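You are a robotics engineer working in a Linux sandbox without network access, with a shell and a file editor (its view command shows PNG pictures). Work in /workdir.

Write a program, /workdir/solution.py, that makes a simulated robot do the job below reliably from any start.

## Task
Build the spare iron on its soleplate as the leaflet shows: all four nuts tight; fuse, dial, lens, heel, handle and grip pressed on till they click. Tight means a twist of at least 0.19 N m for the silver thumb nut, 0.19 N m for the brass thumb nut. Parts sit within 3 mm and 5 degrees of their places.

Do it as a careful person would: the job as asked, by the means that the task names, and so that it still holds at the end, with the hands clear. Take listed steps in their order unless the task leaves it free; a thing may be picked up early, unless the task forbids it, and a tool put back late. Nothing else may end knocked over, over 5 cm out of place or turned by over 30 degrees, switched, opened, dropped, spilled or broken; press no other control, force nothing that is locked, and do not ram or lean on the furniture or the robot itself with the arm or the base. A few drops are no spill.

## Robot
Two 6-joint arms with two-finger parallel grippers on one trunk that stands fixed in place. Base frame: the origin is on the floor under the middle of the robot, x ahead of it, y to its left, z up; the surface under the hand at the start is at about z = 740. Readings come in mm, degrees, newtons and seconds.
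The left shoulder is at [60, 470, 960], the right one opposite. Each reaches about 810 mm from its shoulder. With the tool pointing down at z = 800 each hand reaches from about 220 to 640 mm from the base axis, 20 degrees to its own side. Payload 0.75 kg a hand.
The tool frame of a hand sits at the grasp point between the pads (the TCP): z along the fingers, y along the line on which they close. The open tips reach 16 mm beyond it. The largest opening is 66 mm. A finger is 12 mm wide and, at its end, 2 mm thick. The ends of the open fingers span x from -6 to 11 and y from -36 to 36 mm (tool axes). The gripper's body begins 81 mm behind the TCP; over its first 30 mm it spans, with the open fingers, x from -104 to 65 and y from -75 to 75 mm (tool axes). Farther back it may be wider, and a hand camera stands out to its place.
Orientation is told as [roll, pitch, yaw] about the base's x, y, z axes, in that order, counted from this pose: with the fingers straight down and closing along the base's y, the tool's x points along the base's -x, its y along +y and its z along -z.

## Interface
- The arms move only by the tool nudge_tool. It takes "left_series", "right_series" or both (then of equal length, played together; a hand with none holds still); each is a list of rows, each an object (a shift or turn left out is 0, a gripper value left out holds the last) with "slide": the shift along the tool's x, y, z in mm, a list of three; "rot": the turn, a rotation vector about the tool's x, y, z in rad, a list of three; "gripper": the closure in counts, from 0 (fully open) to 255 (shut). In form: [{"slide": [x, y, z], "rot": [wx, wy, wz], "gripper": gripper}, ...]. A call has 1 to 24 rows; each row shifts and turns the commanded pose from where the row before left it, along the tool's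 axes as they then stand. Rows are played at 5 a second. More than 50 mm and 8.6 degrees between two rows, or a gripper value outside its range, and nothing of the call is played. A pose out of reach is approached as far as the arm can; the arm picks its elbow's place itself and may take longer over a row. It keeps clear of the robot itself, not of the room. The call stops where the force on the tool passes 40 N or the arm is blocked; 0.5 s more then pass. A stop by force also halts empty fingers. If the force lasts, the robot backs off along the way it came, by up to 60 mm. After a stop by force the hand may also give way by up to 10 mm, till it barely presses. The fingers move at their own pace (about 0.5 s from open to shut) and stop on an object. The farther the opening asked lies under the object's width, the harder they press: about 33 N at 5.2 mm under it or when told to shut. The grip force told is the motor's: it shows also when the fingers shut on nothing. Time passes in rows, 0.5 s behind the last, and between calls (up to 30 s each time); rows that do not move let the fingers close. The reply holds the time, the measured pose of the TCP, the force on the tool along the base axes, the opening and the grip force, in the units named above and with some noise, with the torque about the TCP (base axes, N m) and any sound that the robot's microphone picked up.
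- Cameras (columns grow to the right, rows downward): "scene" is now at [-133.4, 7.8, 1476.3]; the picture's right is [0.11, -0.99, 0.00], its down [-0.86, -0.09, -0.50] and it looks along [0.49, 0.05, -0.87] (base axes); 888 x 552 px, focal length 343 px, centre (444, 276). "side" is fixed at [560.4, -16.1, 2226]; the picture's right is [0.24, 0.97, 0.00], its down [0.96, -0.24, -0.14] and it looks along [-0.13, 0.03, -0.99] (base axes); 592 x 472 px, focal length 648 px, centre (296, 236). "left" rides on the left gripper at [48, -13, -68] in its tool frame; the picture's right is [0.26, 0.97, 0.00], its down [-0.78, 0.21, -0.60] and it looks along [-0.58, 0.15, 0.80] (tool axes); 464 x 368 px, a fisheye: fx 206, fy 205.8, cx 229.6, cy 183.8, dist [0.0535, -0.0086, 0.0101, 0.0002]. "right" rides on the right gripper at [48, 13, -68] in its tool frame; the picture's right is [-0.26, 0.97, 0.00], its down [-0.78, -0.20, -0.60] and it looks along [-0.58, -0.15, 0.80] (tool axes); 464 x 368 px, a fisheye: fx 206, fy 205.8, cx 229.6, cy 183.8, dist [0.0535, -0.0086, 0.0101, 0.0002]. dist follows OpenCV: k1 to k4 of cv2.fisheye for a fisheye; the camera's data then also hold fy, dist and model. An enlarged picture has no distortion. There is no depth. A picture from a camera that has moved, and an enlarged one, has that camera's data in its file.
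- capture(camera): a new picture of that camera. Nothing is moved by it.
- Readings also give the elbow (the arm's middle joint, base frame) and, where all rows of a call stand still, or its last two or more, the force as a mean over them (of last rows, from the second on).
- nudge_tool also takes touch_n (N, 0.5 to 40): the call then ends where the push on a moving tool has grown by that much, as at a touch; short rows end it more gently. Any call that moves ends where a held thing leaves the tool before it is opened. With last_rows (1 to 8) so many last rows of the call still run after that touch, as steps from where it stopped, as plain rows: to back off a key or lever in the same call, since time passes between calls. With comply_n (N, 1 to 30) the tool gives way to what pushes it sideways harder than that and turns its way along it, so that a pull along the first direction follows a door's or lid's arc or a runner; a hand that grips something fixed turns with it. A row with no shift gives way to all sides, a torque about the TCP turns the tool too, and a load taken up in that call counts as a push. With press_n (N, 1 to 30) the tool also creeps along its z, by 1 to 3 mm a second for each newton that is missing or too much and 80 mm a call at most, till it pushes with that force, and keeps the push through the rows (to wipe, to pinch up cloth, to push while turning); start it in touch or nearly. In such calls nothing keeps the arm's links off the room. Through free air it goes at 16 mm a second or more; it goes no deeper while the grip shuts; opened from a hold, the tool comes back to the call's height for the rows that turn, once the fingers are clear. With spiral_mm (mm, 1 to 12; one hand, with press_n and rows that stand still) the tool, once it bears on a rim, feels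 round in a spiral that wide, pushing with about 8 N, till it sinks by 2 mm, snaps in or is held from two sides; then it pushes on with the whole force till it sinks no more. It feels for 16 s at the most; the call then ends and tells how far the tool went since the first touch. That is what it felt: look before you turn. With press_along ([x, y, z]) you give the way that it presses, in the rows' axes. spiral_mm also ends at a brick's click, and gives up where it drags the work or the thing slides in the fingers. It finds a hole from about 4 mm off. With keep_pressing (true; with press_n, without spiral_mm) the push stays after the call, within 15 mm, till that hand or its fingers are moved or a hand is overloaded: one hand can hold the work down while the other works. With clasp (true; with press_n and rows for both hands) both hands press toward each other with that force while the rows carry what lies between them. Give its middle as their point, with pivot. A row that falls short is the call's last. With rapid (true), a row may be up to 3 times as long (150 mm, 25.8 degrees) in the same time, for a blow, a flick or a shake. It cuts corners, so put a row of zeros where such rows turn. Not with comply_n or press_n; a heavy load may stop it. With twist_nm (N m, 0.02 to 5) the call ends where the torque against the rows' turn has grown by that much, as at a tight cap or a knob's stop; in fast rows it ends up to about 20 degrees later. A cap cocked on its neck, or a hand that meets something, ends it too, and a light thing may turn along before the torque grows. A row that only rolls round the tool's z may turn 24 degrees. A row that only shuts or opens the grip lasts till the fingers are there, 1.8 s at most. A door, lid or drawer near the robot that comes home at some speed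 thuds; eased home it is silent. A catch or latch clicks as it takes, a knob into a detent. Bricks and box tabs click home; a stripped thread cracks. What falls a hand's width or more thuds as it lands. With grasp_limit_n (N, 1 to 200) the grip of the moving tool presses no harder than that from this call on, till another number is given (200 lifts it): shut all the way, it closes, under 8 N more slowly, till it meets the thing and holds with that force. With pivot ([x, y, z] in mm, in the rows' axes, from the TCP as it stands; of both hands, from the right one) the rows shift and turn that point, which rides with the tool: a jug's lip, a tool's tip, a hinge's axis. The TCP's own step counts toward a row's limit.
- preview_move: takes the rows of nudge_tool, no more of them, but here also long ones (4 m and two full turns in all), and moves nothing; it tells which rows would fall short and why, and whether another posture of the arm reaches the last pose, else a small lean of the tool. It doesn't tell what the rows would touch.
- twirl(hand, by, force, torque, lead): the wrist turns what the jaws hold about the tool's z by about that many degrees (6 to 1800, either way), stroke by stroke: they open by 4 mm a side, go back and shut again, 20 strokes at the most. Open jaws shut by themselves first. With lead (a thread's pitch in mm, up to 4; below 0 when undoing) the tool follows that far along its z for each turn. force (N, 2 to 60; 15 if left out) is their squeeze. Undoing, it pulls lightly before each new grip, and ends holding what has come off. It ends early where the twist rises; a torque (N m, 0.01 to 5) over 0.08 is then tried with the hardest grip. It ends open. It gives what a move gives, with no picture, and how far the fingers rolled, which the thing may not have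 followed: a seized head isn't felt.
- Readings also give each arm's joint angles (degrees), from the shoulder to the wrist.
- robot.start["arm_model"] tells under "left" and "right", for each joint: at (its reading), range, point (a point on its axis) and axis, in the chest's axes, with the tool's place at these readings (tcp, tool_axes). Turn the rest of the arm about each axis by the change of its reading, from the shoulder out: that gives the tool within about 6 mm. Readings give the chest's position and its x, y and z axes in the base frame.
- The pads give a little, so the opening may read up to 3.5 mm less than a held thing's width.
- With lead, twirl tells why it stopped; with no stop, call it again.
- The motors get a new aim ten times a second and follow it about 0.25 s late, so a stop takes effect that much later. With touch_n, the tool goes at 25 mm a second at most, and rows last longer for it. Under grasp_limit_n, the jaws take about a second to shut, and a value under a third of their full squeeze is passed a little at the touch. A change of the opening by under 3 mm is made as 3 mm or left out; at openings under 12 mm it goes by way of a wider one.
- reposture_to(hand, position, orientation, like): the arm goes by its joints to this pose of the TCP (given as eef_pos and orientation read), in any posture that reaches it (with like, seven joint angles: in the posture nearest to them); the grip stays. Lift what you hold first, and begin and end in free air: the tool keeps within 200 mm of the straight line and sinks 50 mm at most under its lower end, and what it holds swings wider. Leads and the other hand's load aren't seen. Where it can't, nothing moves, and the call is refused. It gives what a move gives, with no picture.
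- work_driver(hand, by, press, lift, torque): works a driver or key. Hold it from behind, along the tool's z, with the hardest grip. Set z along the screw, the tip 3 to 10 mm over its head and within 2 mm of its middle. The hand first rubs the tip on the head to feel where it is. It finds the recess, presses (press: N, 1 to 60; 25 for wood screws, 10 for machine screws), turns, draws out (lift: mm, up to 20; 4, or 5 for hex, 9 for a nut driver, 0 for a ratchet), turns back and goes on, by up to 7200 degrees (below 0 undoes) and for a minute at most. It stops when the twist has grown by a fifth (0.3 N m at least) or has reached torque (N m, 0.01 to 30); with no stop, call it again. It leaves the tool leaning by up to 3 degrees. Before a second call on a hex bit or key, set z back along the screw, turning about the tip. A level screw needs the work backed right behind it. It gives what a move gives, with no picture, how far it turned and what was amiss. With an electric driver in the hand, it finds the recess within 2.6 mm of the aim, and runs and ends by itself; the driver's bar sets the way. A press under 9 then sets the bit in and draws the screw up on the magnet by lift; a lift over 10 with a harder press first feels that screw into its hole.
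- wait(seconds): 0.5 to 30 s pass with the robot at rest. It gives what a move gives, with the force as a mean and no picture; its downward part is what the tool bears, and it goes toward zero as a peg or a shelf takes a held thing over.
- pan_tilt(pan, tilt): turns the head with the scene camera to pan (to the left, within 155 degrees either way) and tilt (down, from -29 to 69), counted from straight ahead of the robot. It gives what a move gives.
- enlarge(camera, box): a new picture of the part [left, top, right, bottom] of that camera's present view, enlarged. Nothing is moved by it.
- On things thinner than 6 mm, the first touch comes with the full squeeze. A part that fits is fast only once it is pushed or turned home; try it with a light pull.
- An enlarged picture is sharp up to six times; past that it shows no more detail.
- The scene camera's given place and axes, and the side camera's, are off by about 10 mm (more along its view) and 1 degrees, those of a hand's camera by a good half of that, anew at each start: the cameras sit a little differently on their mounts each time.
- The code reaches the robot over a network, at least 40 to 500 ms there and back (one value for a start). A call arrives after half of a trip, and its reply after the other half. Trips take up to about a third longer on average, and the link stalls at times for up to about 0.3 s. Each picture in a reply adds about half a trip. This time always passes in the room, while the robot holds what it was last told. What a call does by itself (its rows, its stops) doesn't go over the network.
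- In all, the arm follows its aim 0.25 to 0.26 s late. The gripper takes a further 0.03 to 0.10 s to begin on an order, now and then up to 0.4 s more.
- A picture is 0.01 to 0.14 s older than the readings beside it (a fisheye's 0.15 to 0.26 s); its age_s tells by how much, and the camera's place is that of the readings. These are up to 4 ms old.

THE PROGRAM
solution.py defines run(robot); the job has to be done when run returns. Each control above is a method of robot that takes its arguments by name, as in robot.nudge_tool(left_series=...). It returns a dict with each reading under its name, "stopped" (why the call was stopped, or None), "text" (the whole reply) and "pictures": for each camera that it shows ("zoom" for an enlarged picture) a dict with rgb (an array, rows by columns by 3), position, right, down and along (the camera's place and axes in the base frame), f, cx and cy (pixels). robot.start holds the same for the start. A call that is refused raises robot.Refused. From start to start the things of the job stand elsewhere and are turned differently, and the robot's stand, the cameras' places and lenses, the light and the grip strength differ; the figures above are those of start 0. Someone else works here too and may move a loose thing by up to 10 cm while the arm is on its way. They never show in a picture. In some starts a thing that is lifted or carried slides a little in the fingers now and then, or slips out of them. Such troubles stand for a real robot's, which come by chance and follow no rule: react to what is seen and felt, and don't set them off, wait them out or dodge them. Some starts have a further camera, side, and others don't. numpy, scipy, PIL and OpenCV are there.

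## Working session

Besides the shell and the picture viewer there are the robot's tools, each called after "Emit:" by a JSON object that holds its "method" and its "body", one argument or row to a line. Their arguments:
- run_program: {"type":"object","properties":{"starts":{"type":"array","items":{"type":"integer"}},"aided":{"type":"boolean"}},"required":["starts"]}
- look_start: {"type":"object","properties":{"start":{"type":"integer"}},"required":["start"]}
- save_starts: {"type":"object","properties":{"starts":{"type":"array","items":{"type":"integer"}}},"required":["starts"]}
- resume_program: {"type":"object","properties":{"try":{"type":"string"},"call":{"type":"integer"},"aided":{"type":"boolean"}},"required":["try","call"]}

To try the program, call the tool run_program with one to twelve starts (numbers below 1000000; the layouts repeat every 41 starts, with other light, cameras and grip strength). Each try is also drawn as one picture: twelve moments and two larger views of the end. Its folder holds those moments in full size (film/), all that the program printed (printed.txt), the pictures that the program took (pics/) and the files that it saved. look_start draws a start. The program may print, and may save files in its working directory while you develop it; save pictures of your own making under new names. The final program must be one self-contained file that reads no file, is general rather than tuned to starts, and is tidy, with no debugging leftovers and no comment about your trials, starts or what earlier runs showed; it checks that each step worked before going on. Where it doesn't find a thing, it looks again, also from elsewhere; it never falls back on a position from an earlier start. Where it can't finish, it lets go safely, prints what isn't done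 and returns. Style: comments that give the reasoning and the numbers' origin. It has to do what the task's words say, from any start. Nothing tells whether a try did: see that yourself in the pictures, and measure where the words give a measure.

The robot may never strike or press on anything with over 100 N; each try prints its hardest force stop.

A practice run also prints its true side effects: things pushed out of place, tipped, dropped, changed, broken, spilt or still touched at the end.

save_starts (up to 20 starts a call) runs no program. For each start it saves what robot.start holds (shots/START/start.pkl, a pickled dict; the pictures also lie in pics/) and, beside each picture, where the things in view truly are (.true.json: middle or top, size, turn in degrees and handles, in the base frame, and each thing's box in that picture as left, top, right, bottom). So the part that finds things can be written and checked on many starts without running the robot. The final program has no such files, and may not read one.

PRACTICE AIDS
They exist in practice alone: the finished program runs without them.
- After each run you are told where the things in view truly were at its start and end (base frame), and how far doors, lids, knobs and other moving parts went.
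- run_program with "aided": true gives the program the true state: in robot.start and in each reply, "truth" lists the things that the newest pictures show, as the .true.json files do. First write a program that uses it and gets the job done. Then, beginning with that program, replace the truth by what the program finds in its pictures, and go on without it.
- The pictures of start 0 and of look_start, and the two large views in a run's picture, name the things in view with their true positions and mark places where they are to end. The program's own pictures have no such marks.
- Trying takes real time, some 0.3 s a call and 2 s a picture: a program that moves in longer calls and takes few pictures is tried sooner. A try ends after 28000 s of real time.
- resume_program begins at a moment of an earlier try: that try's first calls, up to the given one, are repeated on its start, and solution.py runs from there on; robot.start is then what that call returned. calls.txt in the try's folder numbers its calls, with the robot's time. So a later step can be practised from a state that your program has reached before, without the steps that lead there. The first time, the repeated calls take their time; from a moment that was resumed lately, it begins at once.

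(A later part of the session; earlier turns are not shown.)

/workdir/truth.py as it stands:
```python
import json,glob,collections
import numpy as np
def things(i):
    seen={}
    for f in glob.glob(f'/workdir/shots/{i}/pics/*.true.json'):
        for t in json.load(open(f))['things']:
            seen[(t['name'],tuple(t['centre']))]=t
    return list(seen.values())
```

View /workdir/pics/m0.png

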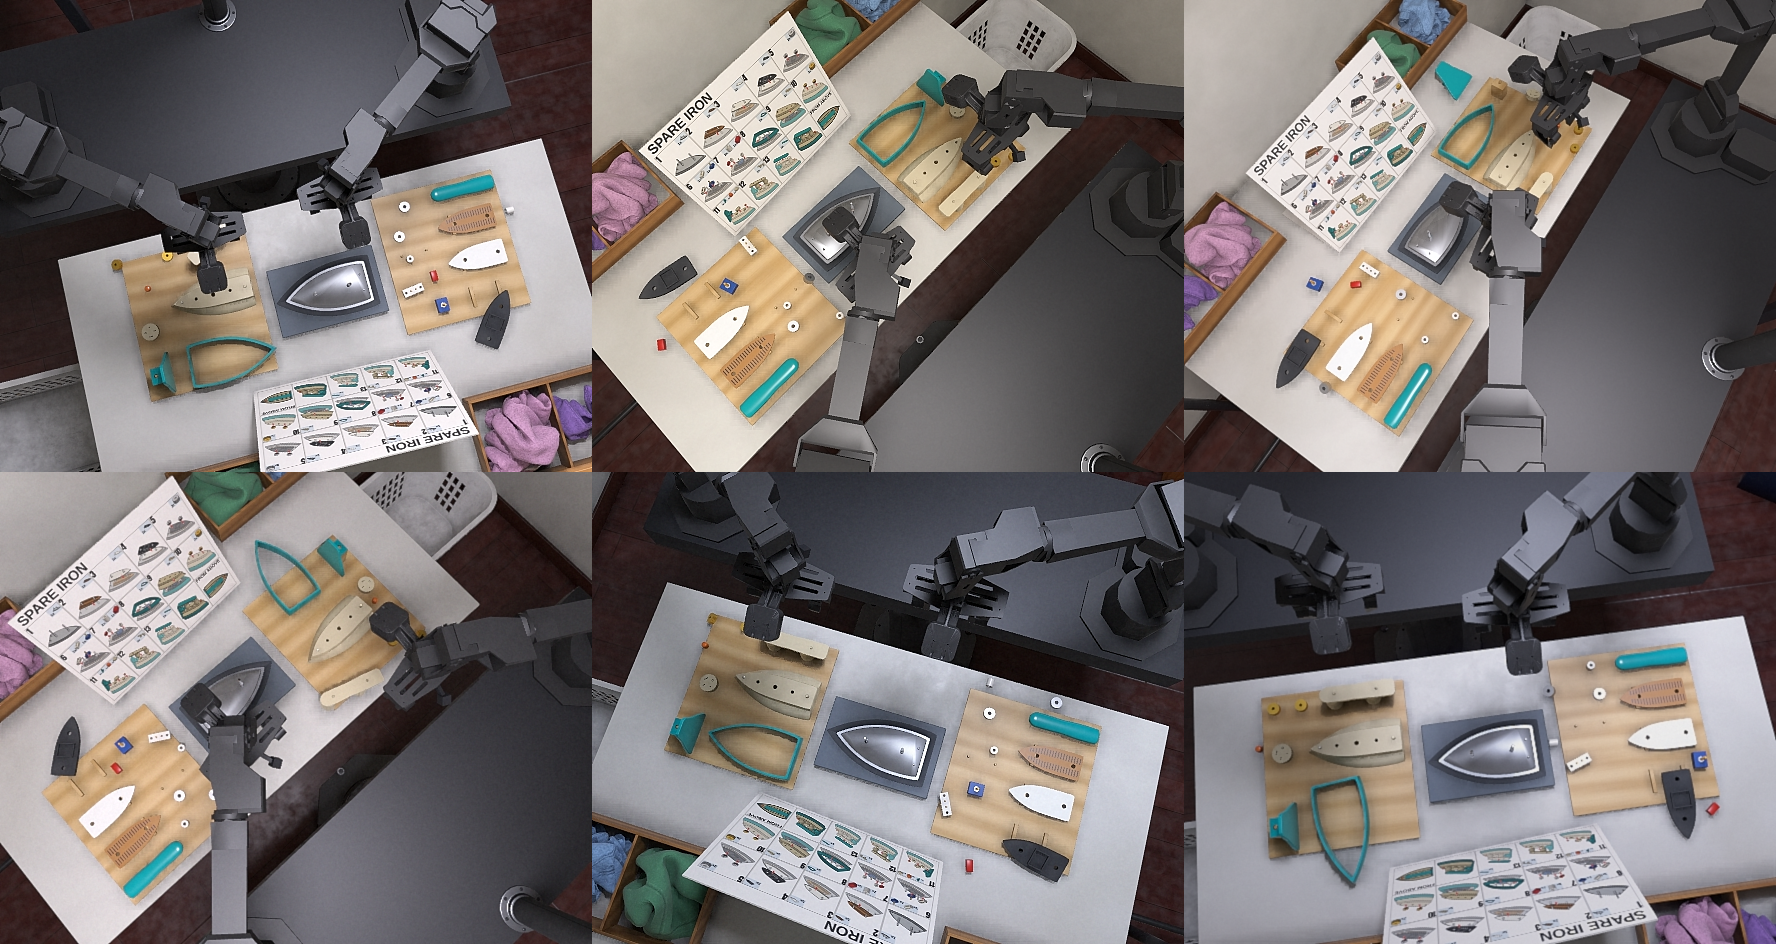

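```bash
mkdir -p /workdir/dev && cd /workdir
cat > dev/base0.py <<'EOF'
import numpy as np, pickle, time
from scipy.spatial.transform import Rotation as Rot
R0=np.diag([-1.,1,-1])
def pose(r,h):
    T=np.eye(4); T[:3,:3]=Rot.from_euler('xyz',r[h+'_orientation'],degrees=True).as_matrix()@R0; T[:3,3]=r[h+'_eef_pos']; return T
def mk(p,az=0,lean=0,roll=0):
    T=np.eye(4); T[:3,3]=p
    T[:3,:3]=(Rot.from_euler('z',az,degrees=True)*Rot.from_euler('y',-lean,degrees=True)).as_matrix()@R0@Rot.from_euler('z',roll,degrees=True).as_matrix()
    return T
def rows(A,B,step=40,turn=8,n=None):
    rv=Rot.from_matrix(A[:3,:3].T@B[:3,:3]).as_rotvec(); d=B[:3,3]-A[:3,3]
    n=n or int(max(1,np.ceil(np.linalg.norm(d)/step),np.ceil(np.degrees(np.linalg.norm(rv))/turn)))
    out=[]
    for i in range(n):
        R=A[:3,:3]@Rot.from_rotvec(rv*i/n).as_matrix()
        out.append({'slide':(R.T@d/n).tolist(),'rot':(rv/n).tolist()})
    return out
class Bot:
    def __init__(s,robot):
        s.robot=robot; s.r=robot.start; s.cmd={h:pose(s.r,h) for h in('left','right')}; s.log=[]
    def rec(s,tag,r):
        s.r=r
        s.log.append(dict(tag=tag,cmd={h:s.cmd[h].copy() for h in s.cmd},r={k:v for k,v in r.items() if k!='truth'}))
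        return r
    def go(s,h,T,tag='',grip=None,hold=0,step=40,**kw):
        R=rows(s.cmd[h],T,step)+[{}]*hold
        if grip is not None: R[0]=dict(R[0],gripper=grip)
        s.cmd[h]=T.copy()
        for i in range(0,len(R),24): r=s.robot.nudge_tool(**{h+'_series':R[i:i+24]},**kw)
        return s.rec(tag,r)
    def cap(s,c,tag=''): return s.rec(tag,s.robot.capture(camera=c))['pictures'][c]
    def zoom(s,c,box,tag=''): return s.rec(tag+'|'+c,s.robot.enlarge(camera=c,box=[int(round(b)) for b in box]))['pictures']['zoom']
    def save(s,n='log.pkl'): pickle.dump(s.log,open(n,'wb'))
def proj(p,X):
    d=np.array(X)-p['position']; z=d@p['along']
    return np.array([p['cx']+p['f']*(d@p['right'])/z,p['cy']+p['f']*(d@p['down'])/z])
EOF
cat > dev/e1.py <<'EOF'
def run(robot):
    import os; print(os.getcwd(), os.cpu_count())
    b=Bot(robot); h='left'
    def show(tag):
        T=pose(b.r,h); C=b.cmd[h]
        print(tag,'t',b.r['clock'],'err',np.round(T[:3,3]-C[:3,3],1),np.round(Rot.from_matrix(T[:3,:3]@C[:3,:3].T).as_rotvec(degrees=True),1),'F',b.r[h+'_force'],b.r[h+'_torque'],b.r[h+'_joint angles'],b.r['stopped'])
    t0=time.time()
    for i in range(3): b.go(h,b.cmd[h]); show('zero')
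    b.go('right',mk([250,-430,1080]))
    P=mk([480,30,900],-45,20)
    b.go(h,P); show('go')
    for i in range(3): b.rec('w',robot.wait(seconds=0.5)); show('wait')
    for ax in range(3):
        for d in [1,1,1,1,2,2,-1,-1,-1,-1,-2,-2,-2,-2,-2,2,2,2]:
            P=P.copy(); P[ax,3]+=d; b.go(h,P); show('ax%d %d'%(ax,d))
    print('real',time.time()-t0)
    t0=time.time()
    b.cap('left'); print('real',time.time()-t0)
    for box in ([0,0,464,368],[116,92,348,276],[190,150,270,215],[20,20,120,100]):
        p=b.zoom('left',box); print(b.r['text'],{k:(v.shape if k=='rgb' else v) for k,v in p.items()})
    print('real',time.time()-t0)
    b.go(h,mk([250,430,1080]))
    b.rec('pt',robot.pan_tilt(pan=0,tilt=48))
    sd=b.cap('side'); sc=b.cap('scene')
    for X in ([500,24,760],[370,400,760],[540,400,760],[620,280,760],[400,250,760],[560,-240,760],[420,-230,760],[300,-170,760],[520,-380,760],[350,-350,760]):
        c=proj(sd,X); b.zoom('side',[c[0]-55,c[1]-44,c[0]+55,c[1]+44])
        c=proj(sc,X); b.zoom('scene',[c[0]-74,c[1]-46,c[0]+74,c[1]+46])
    print('real',time.time()-t0)
    b.save()
EOF
cat dev/base0.py dev/e1.py > solution.py
```

```text
(no output)
```

Emit:
{"method": "run_program", "body": {
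  "starts": [0],
  "aided": true
}}

```text
start 0: the program ran to its end; ended at 57 s after 91 calls; force stops 0; side effects: none; picture: runs/005_start0/film.png
truly, at the start (base frame, mm): brown heating element middle [402.0, 399.0, 758.0], turned -90.0 degrees; white insulating plate middle [490.0, 399.0, 758.0], turned -90.0 degrees; black pressure plate middle [616.0, 468.0, 758.0], turned -137.0 degrees; white spacer middle [342.0, 298.0, 756.0], turned -132.0 degrees; white spacer middle [432.0, 243.0, 756.0], turned 146.0 degrees; blue thermostat middle [650.0, 353.0, 760.0], turned 104.0 degrees; white terminal block middle [598.0, 235.0, 758.0], turned -96.0 degrees; teal skirt middle [560.0, -228.0, 760.0], turned -90.0 degrees; cream hood middle [424.0, -225.0, 767.0], turned -90.0 degrees; silver thumb nut middle [426.0, 520.0, 745.0], turned -102.0 degrees; silver thumb nut middle [478.0, 209.0, 753.0], turned 37.0 degrees; red fuse middle [687.0, 290.0, 747.0], turned 23.0 degrees; brass thumb nut middle [317.0, -348.0, 753.0], turned 31.0 degrees; brass thumb nut middle [308.0, -255.0, 753.0], turned -27.0 degrees; heat dial middle [470.0, -380.0, 754.0], turned -90.0 degrees; orange lamp lens middle [394.0, -403.0, 754.0], turned -134.0 degrees
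truly, at the end (base frame, mm): brown heating element middle [402.0, 399.0, 758.0], turned -90.0 degrees; white insulating plate middle [490.0, 399.0, 758.0], turned -90.0 degrees; black pressure plate middle [616.0, 468.0, 758.0], turned -137.0 degrees; white spacer middle [342.0, 298.0, 756.0], turned -132.0 degrees; white spacer middle [432.0, 243.0, 756.0], turned 146.0 degrees; blue thermostat middle [650.0, 353.0, 760.0], turned 104.0 degrees; white terminal block middle [598.0, 235.0, 758.0], turned -96.0 degrees; teal skirt middle [560.0, -228.0, 760.0], turned -90.0 degrees; cream hood middle [424.0, -225.0, 767.0], turned -90.0 degrees; silver thumb nut middle [426.0, 520.0, 745.0], turned -102.0 degrees; silver thumb nut middle [478.0, 209.0, 753.0], turned 37.0 degrees; red fuse middle [687.0, 290.0, 747.0], turned 23.0 degrees; brass thumb nut middle [317.0, -348.0, 753.0], turned 31.0 degrees; brass thumb nut middle [308.0, -255.0, 753.0], turned -27.0 degrees; heat dial middle [470.0, -380.0, 754.0], turned -90.0 degrees; orange lamp lens middle [394.0, -403.0, 754.0], turned -134.0 degrees
 None
ax2 -1 t 44.2 err [-0.9 -0.4 -6.9] [0.4 0.7 0. ] F [6.4, -6.8, 1.8] [0.2, 0.17, 0.01] [46.5, 42.7, 0.0, 57.7, -0.4, 60.5, 1.7] None
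ax2 -2 t 45.0 err [-0.4 -0.8 -4.7] [0.3 0.6 0. ] F [7.0, -8.4, 3.3] [0.19, 0.17, -0.02] [46.5, 42.7, 0.0, 57.7, -0.4, 60.3, 1.7] None
ax2 -2 t 45.7 err [-0.6 -0.3 -3.6] [0.3 0.6 0. ] F [7.3, -8.0, 1.2] [0.21, 0.16, 0.01] [46.5, 42.7, 0.0, 57.9, -0.4, 60.1, 1.7] None
ax2 -2 t 46.5 err [-0.4 -0.4 -1.8] [0.2 0.5 0. ] F [4.4, -5.9, 2.1] [0.23, 0.18, 0.03] [46.5, 42.7, 0.0, 58.0, -0.4, 59.9, 1.7] None
ax2 -2 t 47.2 err [-0.1 -0.7 -1.2] [0.1 0.4 0. ] F [5.7, -6.1, 1.7] [0.24, 0.17, 0.02] [46.5, 42.7, 0.0, 58.3, -0.4, 59.4, 1.7] None
ax2 -2 t 48.0 err [ 0.2 -1.   0.5] [0.  0.3 0. ] F [6.7, -6.2, 2.7] [0.24, 0.16, -0.02] [46.5, 42.7, 0.0, 58.4, -0.4, 59.2, 1.7] None
ax2 2 t 48.7 err [ 0.2 -1.  -1.7] [0.  0.3 0. ] F [-0.1, 0.4, -0.1] [-0.05, -0.08, -0.06] [46.5, 42.7, 0.0, 58.4, -0.4, 59.2, 1.7] None
ax2 2 t 49.5 err [-0.3 -0.6 -3.9] [0.1 0.4 0. ] F [-2.4, 2.7, -1.1] [-0.14, -0.2, 0.01] [46.5, 42.7, 0.0, 58.4, -0.4, 59.4, 1.7] None
ax2 2 t 50.2 err [-0.7 -0.3 -6. ] [0.3 0.6 0. ] F [-0.8, 0.8, -1.3] [-0.17, -0.22, 0.01] [46.5, 42.7, 0.0, 58.4, -0.4, 59.6, 1.7] None
real 43.995625734329224
real 1.103832483291626
0.53 times; it has an f, cx and cy of its own {'position': array([422.9,  68.2, 942.2]), 'right': array([ 0.5114,  0.8546, -0.0899]), 'down': array([ 0.5243, -0.2275,  0.8206]), 'along': array([ 0.6808, -0.4668, -0.5643]), 'f': 108.2, 'cx': 231.8, 'cy': 231.8, 'age_s': 0.241, 'rgb': (464, 464, 3)}
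1.70 times; it has an f, cx and cy of its own {'position': array([422.9,  68.2, 942.2]), 'right': array([ 0.5114,  0.8546, -0.0899]), 'down': array([ 0.5243, -0.2275,  0.8207]), 'along': array([ 0.6808, -0.4668, -0.5643]), 'f': 350.6, 'cx': 226.0, 'cy': 231.3, 'age_s': 0.211, 'rgb': (464, 464, 3)}
5.69 times; it has an f, cx and cy of its own {'position': array([422.9,  68.2, 942.2]), 'right': array([ 0.5114,  0.8546, -0.0899]), 'down': array([ 0.5243, -0.2274,  0.8207]), 'along': array([ 0.6808, -0.4668, -0.5643]), 'f': 1173.1, 'cx': 229.7, 'cy': 239.5, 'age_s': 0.215, 'rgb': (464, 464, 3)}
1.34 times; it has an f, cx and cy of its own {'position': array([422.9,  68.2, 942.2]), 'right': array([ 0.5114,  0.8546, -0.0899]), 'down': array([ 0.5243, -0.2274,  0.8207]), 'along': array([ 0.6809, -0.4668, -0.5643]), 'f': 276.7, 'cx': 593.2, 'cy': 593.2, 'age_s': 0.228, 'rgb': (464, 464, 3)}
real 3.8657891750335693
real 23.6887149810791
```

```bash
cd /workdir; d=$(ls -d runs/* | tail -1); ls $d; cat $d/printed.txt
```

```text
calls.txt
film
film.png
log.pkl
pics
printed.txt
solution.py
/workdir/runs/005_start0 2
zero t 0.8 err [-0.2  0.3  0.1] [ 0.1  0.1 -0. ] F [-4.9, 5.7, -3.0] [-0.19, -0.17, 0.01] [52.8, 21.0, 0.0, 70.7, 0.0, 89.2, 52.7] None
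zero t 1.5 err [-0.1  0.2  0.2] [ 0.1  0.1 -0. ] F [-4.2, 6.1, -3.6] [-0.19, -0.17, -0.01] [52.8, 21.0, 0.0, 70.7, 0.0, 89.2, 52.7] None
zero t 2.3 err [-0.1  0.2  0.4] [ 0.1  0.  -0. ] F [-3.4, 5.8, -3.0] [-0.17, -0.16, -0.04] [52.8, 21.0, 0.0, 70.6, 0.0, 89.2, 52.7] None
go t 6.4 err [-3.8 -0.5  3.8] [0.3 0.4 0.1] F [-9.8, 10.6, -1.4] [0.21, 0.16, 0.03] [46.8, 41.7, 0.0, 58.3, -0.6, 60.6, 2.0] None
wait t 7.4 err [-2.4 -2.2  4. ] [-0.1  0.1  0. ] F [-4.6, 3.8, 0.9] [0.23, 0.13, -0.01] [46.8, 41.9, 0.0, 58.1, -0.5, 60.1, 1.9] None
wait t 8.5 err [-2.3 -2.2  4. ] [-0.1  0.1  0. ] F [-4.2, 4.2, 1.6] [0.23, 0.1, 0.03] [46.8, 41.9, 0.0, 58.1, -0.5, 60.1, 1.9] None
wait t 9.5 err [-2.1 -2.2  3.9] [-0.1  0.1  0. ] F [-3.3, 3.8, 0.8] [0.2, 0.12, -0.03] [46.7, 41.9, 0.0, 58.0, -0.5, 60.1, 1.9] None
ax0 1 t 10.3 err [-2.7 -1.9  3.9] [-0.1  0.1  0. ] F [-8.3, 8.3, 0.0] [0.06, 0.0, 0.03] [46.7, 41.9, 0.0, 58.0, -0.4, 60.1, 1.8] None
ax0 1 t 11.0 err [-1.9 -1.4  4.1] [-0.2  0.1  0. ] F [-11.6, 12.2, -2.6] [-0.08, -0.12, -0.03] [46.5, 42.0, 0.0, 57.8, -0.4, 60.1, 1.7] None
ax0 1 t 11.8 err [-2.4 -1.   3.6] [-0.2  0.1  0. ] F [-11.0, 10.5, -0.7] [-0.04, -0.05, 0.03] [46.4, 42.1, 0.0, 57.8, -0.4, 60.1, 1.6] None
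ax0 1 t 12.5 err [-2.4 -1.6  3.8] [-0.3 -0.   0. ] F [-11.5, 11.5, -1.6] [-0.13, -0.2, 0.0] [46.4, 42.3, 0.0, 57.4, -0.3, 60.2, 1.5] None
ax0 2 t 13.3 err [-1.8 -1.   3.1] [-0.3 -0.   0. ] F [-11.8, 10.6, -1.6] [-0.13, -0.21, -0.01] [46.2, 42.7, 0.0, 56.8, -0.3, 60.4, 1.3] None
ax0 2 t 14.0 err [-1.9 -1.6  3.4] [-0.3 -0.   0. ] F [-11.3, 12.0, -1.8] [-0.11, -0.24, -0.01] [46.1, 43.1, 0.0, 56.0, -0.2, 60.8, 1.2] None
ax0 -1 t 14.8 err [-0.8 -1.5  3.5] [-0.3 -0.   0. ] F [-5.9, 6.3, -0.2] [-0.01, -0.14, -0.03] [46.1, 43.1, 0.0, 56.0, -0.2, 60.8, 1.1] None
ax0 -1 t 15.5 err [ 0.  -1.3  2.9] [-0.2  0.1  0. ] F [4.6, -5.5, 2.7] [0.18, 0.15, 0.01] [46.1, 43.1, 0.0, 56.1, -0.2, 60.8, 1.1] None
ax0 -1 t 16.4 err [ 0.2 -0.3  0.4] [-0.1  0.2  0. ] F [0.7, 0.1, 1.0] [0.12, 0.05, -0.02] [46.1, 43.1, 0.0, 56.5, -0.2, 60.5, 1.1] None
ax0 -1 t 17.1 err [ 0.8  0.  -0.7] [0.  0.3 0. ] F [6.7, -6.7, 3.5] [0.2, 0.22, -0.01] [46.1, 43.1, 0.0, 56.7, -0.2, 60.5, 1.1] None
ax0 -2 t 17.9 err [ 1.4 -0.1 -2.7] [0.1 0.4 0. ] F [7.3, -7.0, 2.4] [0.2, 0.21, 0.02] [46.2, 43.1, 0.0, 57.0, -0.2, 60.3, 1.3] None
ax0 -2 t 18.6 err [ 1.5 -0.2 -5.4] [0.3 0.7 0.1] F [8.3, -8.8, 2.4] [0.17, 0.23, 0.02] [46.3, 43.1, 0.0, 57.5, -0.2, 60.1, 1.4] None
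ax0 -2 t 19.4 err [ 1.2  0.1 -8.3] [0.5 0.9 0.1] F [9.6, -8.7, 1.2] [0.16, 0.23, -0.01] [46.5, 43.1, 0.0, 58.0, -0.3, 59.9, 1.6] None
ax0 -2 t 20.1 err [  0.6   0.7 -13.2] [0.9 1.3 0. ] F [11.3, -11.6, -0.8] [0.12, 0.22, -0.01] [46.6, 43.0, 0.0, 58.9, -0.3, 59.5, 1.8] None
ax0 -2 t 20.9 err [  0.    0.8 -16. ] [1.1 1.3 0. ] F [12.3, -12.5, 0.2] [0.15, 0.23, -0.04] [46.8, 43.0, 0.0, 59.5, -0.4, 59.3, 2.0] None
ax0 2 t 21.6 err [ -2.1   0.8 -15.9] [1.1 1.3 0. ] F [8.9, -10.1, -0.6] [0.17, 0.2, 0.0] [46.8, 43.0, 0.0, 59.5, -0.4, 59.3, 2.0] None
ax0 2 t 22.4 err [ -4.    0.7 -15.6] [1.1 1.3 0. ] F [-0.9, 0.9, -2.6] [-0.05, 0.02, 0.02] [46.8, 43.0, 0.0, 59.5, -0.4, 59.3, 2.0] None
ax0 2 t 23.1 err [ -2.6   0.8 -11.6] [0.8 1.1 0. ] F [-6.0, 5.6, -3.3] [-0.12, -0.21, -0.01] [46.6, 43.0, 0.0, 58.8, -0.4, 59.5, 1.7] None
ax1 1 t 23.9 err [ -2.2  -0.1 -11.1] [0.7 1.  0. ] F [2.3, -3.0, -1.3] [0.09, 0.02, 0.04] [46.5, 43.0, 0.0, 58.7, -0.4, 59.6, 1.7] None
ax1 1 t 24.6 err [ -1.6  -0.7 -10.8] [0.6 0.9 0. ] F [8.9, -10.0, 0.8] [0.25, 0.11, -0.03] [46.5, 42.9, 0.0, 58.8, -0.4, 59.5, 1.6] None
ax1 1 t 25.4 err [ -1.1  -1.1 -11. ] [0.6 0.9 0. ] F [5.9, -7.5, -0.9] [0.1, 0.01, -0.03] [46.4, 42.9, 0.0, 58.8, -0.3, 59.5, 1.5] None
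ax1 1 t 26.1 err [ -1.6  -0.4 -13.2] [0.9 1.1 0. ] F [9.9, -11.2, 1.8] [0.2, 0.19, 0.0] [46.3, 42.9, 0.0, 59.2, -0.3, 59.4, 1.4] None
ax1 2 t 26.9 err [ -2.4  -0.8 -16.4] [1.1 1.3 0. ] F [11.6, -12.8, -0.6] [0.25, 0.11, 0.0] [46.2, 42.9, 0.0, 59.9, -0.3, 59.0, 1.3] None
ax1 2 t 27.6 err [ -1.7  -0.3 -16.9] [1.1 1.4 0. ] F [13.4, -13.9, -0.2] [0.21, 0.16, -0.02] [46.0, 42.6, 0.0, 60.5, -0.2, 58.8, 1.0] None
ax1 -1 t 28.4 err [ -1.8   1.  -17.1] [1.1 1.4 0. ] F [4.6, -5.3, -2.7] [0.08, 0.01, -0.02] [46.0, 42.6, 0.0, 60.6, -0.2, 58.7, 1.0] None
ax1 -1 t 29.2 err [ -1.7   1.9 -16.8] [1.1 1.3 0. ] F [-2.1, 3.6, -4.5] [-0.17, -0.12, -0.01] [46.0, 42.5, 0.0, 60.5, -0.2, 58.7, 1.0] None
ax1 -1 t 29.9 err [ -0.7   1.9 -13.9] [0.9 1.1 0. ] F [-3.9, 4.9, -4.2] [-0.17, -0.24, 0.0] [46.0, 42.5, 0.0, 60.1, -0.2, 58.9, 1.1] None
ax1 -1 t 30.7 err [ -0.7   2.3 -13.4] [0.9 1.1 0. ] F [-3.6, 5.4, -3.8] [-0.17, -0.17, 0.0] [46.0, 42.5, 0.0, 60.0, -0.2, 58.9, 1.1] None
ax1 -2 t 31.4 err [ -0.6   2.5 -10.1] [0.6 1.  0. ] F [-4.9, 6.7, -3.7] [-0.21, -0.17, 0.0] [46.2, 42.5, 0.0, 59.4, -0.2, 59.2, 1.3] None
ax1 -2 t 32.2 err [-0.6  2.1 -6.9] [0.4 0.8 0.1] F [-6.5, 6.8, -2.8] [-0.21, -0.15, 0.04] [46.3, 42.5, 0.0, 58.9, -0.2, 59.4, 1.5] None
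ax1 -2 t 32.9 err [ 0.1  1.5 -2.3] [0.1 0.5 0.1] F [-8.2, 9.1, -1.3] [-0.23, -0.15, -0.03] [46.5, 42.5, 0.0, 58.0, -0.3, 59.9, 1.6] None
ax1 -2 t 33.7 err [-0.4  1.3  0.5] [-0.1  0.3  0.1] F [-9.2, 11.1, -1.4] [-0.23, -0.14, -0.01] [46.6, 42.6, 0.0, 57.5, -0.3, 60.1, 1.8] None
ax1 -2 t 34.4 err [0.5 0.3 3.7] [-0.3  0.1  0.1] F [-11.6, 13.0, -1.7] [-0.18, -0.17, -0.05] [46.8, 42.8, 0.0, 56.4, -0.4, 60.6, 2.0] None
ax1 2 t 35.2 err [ 0.4 -1.8  3.7] [-0.3  0.1  0.1] F [-0.8, -0.3, 1.8] [0.0, 0.02, 0.03] [46.8, 42.8, 0.0, 56.4, -0.4, 60.6, 2.0] None
ax1 2 t 35.9 err [-0.1 -1.9  0.8] [-0.1  0.3 -0. ] F [5.6, -6.5, 2.4] [0.21, 0.18, 0.01] [46.7, 42.8, 0.0, 56.9, -0.4, 60.4, 1.9] None
ax1 2 t 36.7 err [-1.4 -2.5 -3.4] [0.2 0.5 0. ] F [7.1, -8.2, 2.4] [0.22, 0.19, 0.0] [46.7, 42.8, 0.0, 57.7, -0.4, 60.1, 1.9] None
ax2 1 t 37.4 err [-1.1 -1.6 -4.8] [0.3 0.6 0. ] F [8.3, -8.1, 2.3] [0.16, 0.12, 0.01] [46.6, 42.8, 0.0, 57.8, -0.4, 60.1, 1.8] None
ax2 1 t 38.2 err [-1.  -1.6 -5.9] [0.3 0.6 0. ] F [0.3, -0.5, -1.9] [-0.08, -0.12, 0.02] [46.6, 42.8, 0.0, 57.8, -0.4, 60.1, 1.8] None
ax2 1 t 38.9 err [-0.7 -1.2 -6.9] [0.3 0.6 0. ] F [5.0, -4.9, -0.4] [-0.03, -0.11, 0.01] [46.6, 42.8, 0.0, 57.8, -0.4, 60.1, 1.7] None
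ax2 1 t 39.7 err [-0.4 -0.8 -8. ] [0.3 0.6 0. ] F [3.3, -2.8, -1.0] [-0.14, -0.21, -0.03] [46.5, 42.8, 0.0, 57.8, -0.4, 60.1, 1.7] None
ax2 2 t 40.4 err [ -1.3  -0.2 -10.2] [0.5 0.8 0. ] F [0.9, -1.7, -1.7] [-0.14, -0.2, -0.02] [46.5, 42.8, 0.0, 57.8, -0.4, 60.4, 1.7] None
ax2 2 t 41.2 err [ -1.6   0.5 -11.8] [0.7 1.  0. ] F [-5.7, 6.4, -3.9] [-0.14, -0.18, -0.01] [46.5, 42.8, 0.0, 57.7, -0.4, 60.8, 1.7] None
ax2 -1 t 41.9 err [ -1.5   0.5 -10.5] [0.7 1.  0. ] F [-2.5, 2.1, -3.1] [-0.06, -0.11, -0.05] [46.5, 42.8, 0.0, 57.6, -0.4, 60.8, 1.7] None
ax2 -1 t 42.7 err [-1.4  0.4 -9.3] [0.6 0.9 0. ] F [-2.0, 1.1, -2.2] [0.04, -0.01, 0.01] [46.5, 42.8, 0.0, 57.6, -0.4, 60.8, 1.7] None
ax2 -1 t 43.4 err [-1.4  0.4 -8.3] [0.6 0.9 0. ] F [5.4, -5.8, 1.0] [0.27, 0.16, 0.04] [46.5, 42.7, 0.0, 57.6, -0.4, 60.8, 1.7] None
ax2 -1 t 44.2 err [-0.9 -0.4 -6.9] [0.4 0.7 0. ] F [6.4, -6.8, 1.8] [0.2, 0.17, 0.01] [46.5, 42.7, 0.0, 57.7, -0.4, 60.5, 1.7] None
ax2 -2 t 45.0 err [-0.4 -0.8 -4.7] [0.3 0.6 0. ] F [7.0, -8.4, 3.3] [0.19, 0.17, -0.02] [46.5, 42.7, 0.0, 57.7, -0.4, 60.3, 1.7] None
ax2 -2 t 45.7 err [-0.6 -0.3 -3.6] [0.3 0.6 0. ] F [7.3, -8.0, 1.2] [0.21, 0.16, 0.01] [46.5, 42.7, 0.0, 57.9, -0.4, 60.1, 1.7] None
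ax2 -2 t 46.5 err [-0.4 -0.4 -1.8] [0.2 0.5 0. ] F [4.4, -5.9, 2.1] [0.23, 0.18, 0.03] [46.5, 42.7, 0.0, 58.0, -0.4, 59.9, 1.7] None
ax2 -2 t 47.2 err [-0.1 -0.7 -1.2] [0.1 0.4 0. ] F [5.7, -6.1, 1.7] [0.24, 0.17, 0.02] [46.5, 42.7, 0.0, 58.3, -0.4, 59.4, 1.7] None
ax2 -2 t 48.0 err [ 0.2 -1.   0.5] [0.  0.3 0. ] F [6.7, -6.2, 2.7] [0.24, 0.16, -0.02] [46.5, 42.7, 0.0, 58.4, -0.4, 59.2, 1.7] None
ax2 2 t 48.7 err [ 0.2 -1.  -1.7] [0.  0.3 0. ] F [-0.1, 0.4, -0.1] [-0.05, -0.08, -0.06] [46.5, 42.7, 0.0, 58.4, -0.4, 59.2, 1.7] None
ax2 2 t 49.5 err [-0.3 -0.6 -3.9] [0.1 0.4 0. ] F [-2.4, 2.7, -1.1] [-0.14, -0.2, 0.01] [46.5, 42.7, 0.0, 58.4, -0.4, 59.4, 1.7] None
ax2 2 t 50.2 err [-0.7 -0.3 -6. ] [0.3 0.6 0. ] F [-0.8, 0.8, -1.3] [-0.17, -0.22, 0.01] [46.5, 42.7, 0.0, 58.4, -0.4, 59.6, 1.7] None
real 43.995625734329224
real 1.103832483291626
0.53 times; it has an f, cx and cy of its own {'position': array([422.9,  68.2, 942.2]), 'right': array([ 0.5114,  0.8546, -0.0899]), 'down': array([ 0.5243, -0.2275,  0.8206]), 'along': array([ 0.6808, -0.4668, -0.5643]), 'f': 108.2, 'cx': 231.8, 'cy': 231.8, 'age_s': 0.241, 'rgb': (464, 464, 3)}
1.70 times; it has an f, cx and cy of its own {'position': array([422.9,  68.2, 942.2]), 'right': array([ 0.5114,  0.8546, -0.0899]), 'down': array([ 0.5243, -0.2275,  0.8207]), 'along': array([ 0.6808, -0.4668, -0.5643]), 'f': 350.6, 'cx': 226.0, 'cy': 231.3, 'age_s': 0.211, 'rgb': (464, 464, 3)}
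5.69 times; it has an f, cx and cy of its own {'position': array([422.9,  68.2, 942.2]), 'right': array([ 0.5114,  0.8546, -0.0899]), 'down': array([ 0.5243, -0.2274,  0.8207]), 'along': array([ 0.6808, -0.4668, -0.5643]), 'f': 1173.1, 'cx': 229.7, 'cy': 239.5, 'age_s': 0.215, 'rgb': (464, 464, 3)}
1.34 times; it has an f, cx and cy of its own {'position': array([422.9,  68.2, 942.2]), 'right': array([ 0.5114,  0.8546, -0.0899]), 'down': array([ 0.5243, -0.2274,  0.8207]), 'along': array([ 0.6809, -0.4668, -0.5643]), 'f': 276.7, 'cx': 593.2, 'cy': 593.2, 'age_s': 0.228, 'rgb': (464, 464, 3)}
real 3.8657891750335693
real 23.6887149810791
```

```bash
cd /workdir; cat > dev/kin0.py <<'EOF'
import numpy as np
from scipy.spatial.transform import Rotation as Rot
L1=np.hypot(300,60); A1=np.arctan2(60,300); L2=300.; L3=199.8
def rz(a): c,s=np.cos(a),np.sin(a); return np.array([[c,-s,0],[s,c,0],[0,0,1]])
def ry(a): c,s=np.cos(a),np.sin(a); return np.array([[c,0,s],[0,1,0],[-s,0,c]])
def fk(q,h):
    S=np.array([60,470 if h=='left' else -470,960.])
    R=rz(q[0]); p=S+R@ry(q[1]+A1)@[0,0,L1]; R=R@ry(q[1]+q[2]); p=p+R[:,2]*L2
    R=R@rz(q[3])@ry(q[4])@rz(q[5]); T=np.eye(4); T[:3,:3]=R; T[:3,3]=p+R[:,2]*L3; return T
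def ik(T,h):
    S=np.array([60,470 if h=='left' else -470,960.])
    w=T[:3,3]-T[:3,2]*L3-S; q0=np.arctan2(w[1],w[0]); d=np.linalg.norm(w)
    e=np.arccos(np.clip((d*d-L1*L1-L2*L2)/(2*L1*L2),-1,1))
    a=np.arctan2(np.hypot(w[0],w[1]),w[2])-np.arctan2(L2*np.sin(e),L1+L2*np.cos(e))
    q1=a-A1; q2=e+A1
    M=(rz(q0)@ry(q1+q2)).T@T[:3,:3]
    return np.array([q0,q1,q2,np.arctan2(M[1,2],M[0,2]),np.arccos(M[2,2]),np.arctan2(M[2,1],-M[2,0])])
def jac(q,h):
    T=fk(q,h); J=np.zeros((6,6))
    for i in range(6):
        d=q.copy(); d[i]+=1e-6; U=fk(d,h); J[:3,i]=(U[:3,3]-T[:3,3])/1e-6; J[3:,i]=Rot.from_matrix(U[:3,:3]@T[:3,:3].T).as_rotvec()/1e-6
    return J
EOF
cat > /tmp/a.py <<'EOF'
import sys; sys.path.insert(0,'/workdir/dev')
from base0 import *; from kin0 import *
np.set_printoptions(suppress=True,precision=2,linewidth=200)
L=pickle.load(open('runs/005_start0/log.pkl','rb'))
for e in L[:62]:
    h='left'; r=e['r']; q=ik(pose(r,h),h); qc=ik(e['cmd'][h],h)
    J=jac(q,h); tau=J[:3].T@r[h+'_force']/1000+J[3:].T@r[h+'_torque']
    print('%-7s'%e['tag'],np.degrees(q),np.degrees(qc-q),tau)
print(L[3]['r']['left_joint angles'], L[3]['r']['right_joint angles'],np.degrees(ik(pose(L[3]['r'],'right'),'right')))
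EOF
python3 /tmp/a.py; ls runs/005_start0/pics/*.png | tr '\n' ' '
```

```text
        [-52.75  20.91  70.83   0.03  89.11 -52.75] [-0.01 -0.03  0.06  0.02 -0.17 -0.01] [-0.2   0.75  2.2  -0.07  1.24 -0.01]
        [-52.75  20.94  70.77   0.03  89.15 -52.75] [-0.01 -0.06  0.13  0.02 -0.21 -0.01] [0.15 1.03 2.36 0.09 1.21 0.01]
        [-52.78  20.89  70.8    0.1   89.1  -52.78] [ 0.02 -0.01  0.09 -0.06 -0.16  0.02] [0.33 0.81 2.05 0.18 1.09 0.04]
        [-52.79  20.91  70.76   0.1   89.13 -52.79] [ 0.03 -0.03  0.14 -0.06 -0.19  0.03] [ 0.08  0.49  1.03  0.09  0.55 -0.01]
        [-46.8   41.58  58.49   0.61  60.44  -2.1 ] [ 0.3   0.35  0.2  -0.02 -1.06  0.38] [ 0.12  1.92  4.25  0.03  3.08 -0.02]
w       [-46.78  41.73  58.29   0.51  59.99  -2.03] [ 0.28  0.2   0.41  0.08 -0.61  0.31] [-0.46  0.04  1.35 -0.07  1.31  0.03]
w       [-46.78  41.75  58.25   0.51  60.    -2.02] [ 0.28  0.18  0.44  0.09 -0.62  0.31] [-0.07 -0.4   1.08  0.05  1.24  0.  ]
w       [-46.76  41.79  58.2    0.5   60.01  -2.  ] [ 0.26  0.14  0.5   0.09 -0.64  0.29] [0.1  0.02 1.14 0.09 1.12 0.05]
        [-46.71  41.8   58.18   0.48  60.02  -1.94] [ 0.29  0.3   0.2   0.08 -0.5   0.32] [-0.17  0.7   2.86 -0.03  2.25 -0.01]
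        [-46.53  41.94  57.92   0.42  60.05  -1.74] [ 0.19  0.34  0.15  0.12 -0.38  0.21] [-0.03  2.38  4.83  0.03  3.2   0.04]
        [-46.47  41.97  57.95   0.39  59.98  -1.67] [ 0.2   0.48 -0.21  0.11 -0.17  0.22] [-0.4   1.22  3.83 -0.13  2.83 -0.03]
        [-46.44  42.17  57.57   0.38  60.06  -1.63] [ 0.24  0.46 -0.15  0.09 -0.11  0.27] [-0.23  1.66  4.23 -0.02  2.93  0.02]
        [-46.19  42.55  57.     0.28  60.24  -1.35] [ 0.15  0.43 -0.24  0.13  0.01  0.17] [-0.72  1.64  4.1  -0.15  2.84  0.03]
        [-46.09  42.99  56.13   0.24  60.67  -1.24] [ 0.2   0.35 -0.04  0.11 -0.11  0.23] [0.11 1.79 4.29 0.13 2.97 0.04]
        [-46.08  42.99  56.12   0.24  60.69  -1.22] [ 0.11  0.18  0.3   0.14 -0.28  0.12] [0.05 0.51 2.   0.12 1.53 0.06]
        [-46.08  43.02  56.16   0.23  60.72  -1.22] [ 0.03 -0.03  0.6   0.18 -0.46  0.04] [-0.3  -1.83 -2.44 -0.07 -1.29 -0.  ]
        [-46.06  42.96  56.71   0.23  60.43  -1.21] [-0.05 -0.15  0.38  0.22 -0.32 -0.07] [ 0.33 -0.52 -0.34  0.15 -0.02  0.04]
        [-46.07  42.96  56.9    0.23  60.34  -1.21] [-0.12 -0.33  0.51  0.25 -0.38 -0.14] [ 0.09 -2.42 -3.24  0.02 -1.72  0.  ]
        [-46.18  42.98  57.21   0.27  60.21  -1.34] [-0.16 -0.7   0.85  0.27 -0.55 -0.19] [ 0.27 -1.81 -3.02  0.06 -1.77 -0.02]
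        [-46.31  43.02  57.59   0.23  60.09  -1.54] [-0.19 -1.09  1.11  0.37 -0.71 -0.18] [-0.04 -1.97 -3.53 -0.06 -2.16 -0.03]
        [-46.46  42.94  58.24   0.28  59.82  -1.71] [-0.2  -1.35  1.09  0.38 -0.73 -0.19] [ 0.57 -1.34 -3.35  0.12 -2.24 -0.01]
        [-46.6   43.02  58.94   0.28  59.54  -1.75] [-0.21 -1.76  1.    0.45 -0.73 -0.33] [ 0.12 -0.46 -3.55 -0.03 -2.78 -0.01]
        [-46.83  42.86  59.73   0.47  59.12  -2.07] [-0.14 -1.94  0.82  0.32 -0.57 -0.19] [ 0.19 -1.19 -4.28  0.02 -3.07  0.02]
        [-46.83  42.84  59.75   0.47  59.12  -2.08] [ 0.02 -1.59  0.19  0.25 -0.3   0.  ] [-0.27 -0.4  -2.96 -0.1  -2.25 -0.01]
        [-46.83  42.86  59.65   0.47  59.19  -2.08] [ 0.18 -1.27 -0.33  0.19 -0.09  0.18] [-0.    1.64  1.23 -0.06  0.38 -0.03]
        [-46.57  42.9   58.88   0.39  59.52  -1.78] [ 0.07 -0.97 -0.18  0.21 -0.14  0.06] [-0.31  2.35  3.   -0.02  1.53  0.03]
        [-46.53  42.85  58.9    0.38  59.45  -1.74] [ 0.1  -1.1   0.13  0.19 -0.22  0.1 ] [-0.2   0.6  -0.4  -0.03 -0.55 -0.02]
        [-46.46  42.79  58.98   0.35  59.34  -1.65] [ 0.1  -1.22  0.38  0.19 -0.26  0.1 ] [-0.31 -1.18 -3.38  0.03 -2.32  0.06]
        [-46.37  42.78  59.04   0.32  59.29  -1.56] [ 0.09 -1.38  0.64  0.19 -0.36  0.09] [-0.59 -0.05 -1.98 -0.09 -1.66  0.05]
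        [-46.29  42.73  59.49   0.28  59.18  -1.46] [ 0.08 -1.51  0.52  0.2  -0.4   0.07] [-0.37 -1.91 -4.14 -0.1  -2.67  0.  ]
        [-46.23  42.71  60.09   0.25  58.9   -1.39] [ 0.17 -1.85  0.56  0.17 -0.41  0.17] [-0.3  -0.7  -3.95  0.01 -2.98  0.03]
        [-45.99  42.49  60.56   0.16  58.74  -1.12] [ 0.08 -1.98  0.71  0.2  -0.54  0.07] [-0.04 -1.1  -4.64  0.03 -3.39  0.03]
        [-45.98  42.44  60.71   0.16  58.66  -1.1 ] [-0.01 -1.75  0.26  0.24 -0.31 -0.03] [-0.25  1.15 -0.79 -0.01 -1.1   0.03]
        [-45.98  42.38  60.77   0.16  58.55  -1.11] [-0.08 -1.52 -0.13  0.26 -0.05 -0.11] [ 0.59  2.81  2.44  0.14  0.84 -0.  ]
        [-45.97  42.34  60.34   0.17  58.72  -1.11] [-0.16 -1.3  -0.02  0.29 -0.08 -0.2 ] [0.37 2.7  2.8  0.15 1.16 0.02]
        [-46.02  42.42  60.1    0.18  58.88  -1.16] [-0.19 -1.2  -0.1   0.3  -0.1  -0.23] [0.7  2.52 2.74 0.2  1.21 0.  ]
        [-46.11  42.35  59.65   0.11  59.1   -1.2 ] [-0.25 -0.78 -0.29  0.43 -0.02 -0.35] [ 0.68  2.54  3.12  0.17  1.53 -0.01]
        [-46.3   42.39  59.02   0.22  59.39  -1.53] [-0.2  -0.46 -0.32  0.37 -0.01 -0.18] [ 0.05  2.07  3.09 -0.05  1.7  -0.05]
        [-46.44  42.45  58.1    0.29  59.85  -1.69] [-0.21 -0.15 -0.07  0.36 -0.16 -0.19] [0.18 1.28 3.18 0.01 2.12 0.01]
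        [-46.64  42.4   57.71   0.38  59.99  -1.92] [-0.15  0.26 -0.36  0.33  0.01 -0.12] [ 0.57  1.45  3.71  0.1   2.54 -0.01]
        [-46.79  42.75  56.53   0.45  60.52  -2.09] [-0.14  0.3   0.13  0.32 -0.21 -0.11] [0.25 1.77 4.48 0.08 3.14 0.05]
        [-46.81  42.75  56.53   0.45  60.53  -2.11] [ 0.02 -0.08  0.82  0.26 -0.53  0.07] [-0.45 -1.07 -0.57 -0.15 -0.05 -0.03]
        [-46.69  42.67  57.17   0.36  60.26  -1.86] [ 0.05 -0.37  0.86  0.29 -0.58 -0.01] [-0.23 -1.7  -2.65 -0.05 -1.5  -0.  ]
        [-46.72  42.69  57.86   0.47  59.96  -1.96] [ 0.22 -0.76  0.84  0.12 -0.58  0.24] [-0.29 -1.86 -3.21 -0.06 -1.91  0.01]
        [-46.63  42.67  57.94   0.43  59.99  -1.85] [ 0.13 -0.79  0.65  0.16 -0.46  0.14] [ 0.28 -1.94 -3.46  0.11 -2.14 -0.  ]
        [-46.63  42.69  57.92   0.43  59.99  -1.84] [ 0.13 -0.85  0.56  0.16 -0.3   0.13] [-0.06  0.98  0.41  0.   -0.12 -0.01]
        [-46.57  42.67  57.96   0.41  59.97  -1.79] [ 0.07 -0.88  0.41  0.18 -0.12  0.08] [ 0.16 -0.3  -1.66  0.1  -1.39  0.01]
        [-46.52  42.66  58.01   0.39  59.94  -1.73] [ 0.02 -0.91  0.25  0.2   0.07  0.02] [ 0.25  0.09 -0.93  0.14 -0.99  0.05]
        [-46.55  42.63  58.03   0.39  60.24  -1.75] [ 0.04 -0.97  0.    0.2   0.07  0.05] [-0.34  0.67 -0.08 -0.04 -0.48  0.03]
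        [-46.51  42.67  57.82   0.37  60.72  -1.71] [ 0.01 -1.09 -0.02  0.22 -0.08  0.01] [0.16 2.69 3.26 0.08 1.65 0.02]
        [-46.51  42.67  57.75   0.36  60.78  -1.7 ] [ 0.01 -1.05  0.16  0.23 -0.3  -0.  ] [-0.27  1.97  1.78 -0.02  0.69  0.06]
        [-46.51  42.62  57.83   0.37  60.65  -1.7 ] [ 0.01 -0.96  0.2   0.22 -0.33 -0.  ] [-0.41  1.5   1.34 -0.09  0.58  0.  ]
        [-46.51  42.62  57.83   0.37  60.65  -1.7 ] [ 0.01 -0.91  0.31  0.22 -0.49 -0.  ] [-0.01 -0.8  -1.98  0.05 -1.26 -0.01]
        [-46.53  42.6   57.86   0.39  60.35  -1.73] [ 0.03 -0.85  0.4   0.21 -0.34  0.02] [-0.02 -1.42 -2.66  0.01 -1.62 -0.  ]
        [-46.52  42.59  57.87   0.39  60.14  -1.73] [ 0.02 -0.75  0.61  0.2  -0.45  0.01] [-0.46 -2.44 -3.59 -0.1  -2.02  0.02]
        [-46.5   42.51  58.2    0.38  59.89  -1.7 ] [ 0.   -0.58  0.5   0.21 -0.51 -0.01] [-0.13 -1.16 -2.82 -0.01 -1.86  0.  ]
        [-46.49  42.5   58.29   0.38  59.72  -1.7 ] [-0.01 -0.47  0.62  0.21 -0.65 -0.02] [-0.51 -1.45 -2.25 -0.12 -1.23 -0.02]
        [-46.49  42.59  58.4    0.39  59.41  -1.7 ] [-0.01 -0.47  0.72  0.21 -0.65 -0.02] [-0.03 -1.29 -2.37  0.03 -1.39 -0.  ]
        [-46.5   42.56  58.57   0.4   59.07  -1.7 ] [-0.01 -0.34  0.76  0.21 -0.62 -0.02] [ 0.33 -1.96 -2.93  0.16 -1.61  0.04]
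        [-46.5   42.57  58.59   0.4   59.04  -1.71] [-0.01 -0.45  0.54  0.2  -0.28 -0.02] [ 0.06 -0.01  0.03  0.07 -0.02  0.06]
        [-46.5   42.57  58.57   0.39  59.25  -1.71] [ 0.   -0.55  0.34  0.21 -0.19 -0.01] [0.09 0.67 1.05 0.06 0.51 0.01]
        [-46.51  42.61  58.48   0.39  59.51  -1.72] [ 0.01 -0.68  0.21  0.21 -0.13  0.  ] [-0.01  0.59  0.47  0.03  0.02  0.  ]
[52.8, 21.1, 0.0, 70.6, 0.0, 89.2, 52.7] [11.6, -30.6, 0.0, 114.6, 0.4, 95.9, 11.6] [ 11.68 -30.73 114.71   0.37  95.84  11.62]
runs/005_start0/pics/000_left.png runs/005_start0/pics/000_right.png runs/005_start0/pics/000_scene.png runs/005_start0/pics/000_side.png runs/005_start0/pics/072_left.png runs/005_start0/pics/073_zoom.png runs/005_start0/pics/074_zoom.png runs/005_start0/pics/075_zoom.png runs/005_start0/pics/076_zoom.png runs/005_start0/pics/080_side.png runs/005_start0/pics/081_scene.png runs/005_start0/pics/082_zoom.png runs/005_start0/pics/083_zoom.png runs/005_start0/pics/084_zoom.png runs/005_start0/pics/085_zoom.png runs/005_start0/pics/086_zoom.png runs/005_start0/pics/087_zoom.png runs/005_start0/pics/088_zoom.png runs/005_start0/pics/089_zoom.png runs/005_start0/pics/090_zoom.png runs/005_start0/pics/091_zoom.png runs/005_start0/pics/092_zoom.png runs/005_start0/pics/093_zoom.png runs/005_start0/pics/094_zoom.png runs/005_start0/pics/095_zoom.png runs/005_start0/pics/096_zoom.png runs/005_start0/pics/097_zoom.png runs/005_start0/pics/098_zoom.png runs/005_start0/pics/099_zoom.png runs/005_start0/pics/100_zoom.png runs/005_start0/pics/101_zoom.png 
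```

```bash
cd /workdir; cat > mont.py <<'EOF'
import sys
from PIL import Image
def mont(files,cols,out='/workdir/pics/m.png',scale=1):
    ims=[Image.open(f).convert('RGB') if isinstance(f,str) else Image.fromarray(f) for f in files]
    if scale!=1: ims=[i.resize((int(i.width*scale),int(i.height*scale)),Image.LANCZOS) for i in ims]
    w=max(i.width for i in ims); h=max(i.height for i in ims)
    W=Image.new('RGB',(w*cols,h*((len(ims)+cols-1)//cols)))
    for k,im in enumerate(ims): W.paste(im,((k%cols)*w,(k//cols)*h))
    W.save(out)
if __name__=='__main__':
    mont(sys.argv[4:],int(sys.argv[1]),'/workdir/pics/'+sys.argv[3],float(sys.argv[2]))
EOF
P=runs/005_start0/pics; python3 mont.py 3 1 m.png $P/072_left.png $P/073_zoom.png $P/074_zoom.png;  python3 mont.py 3 1 m1.png $P/0{82,84,86,88,92,94,96,98}_zoom.png $P/100_zoom.png
```

```text
(no output)
```

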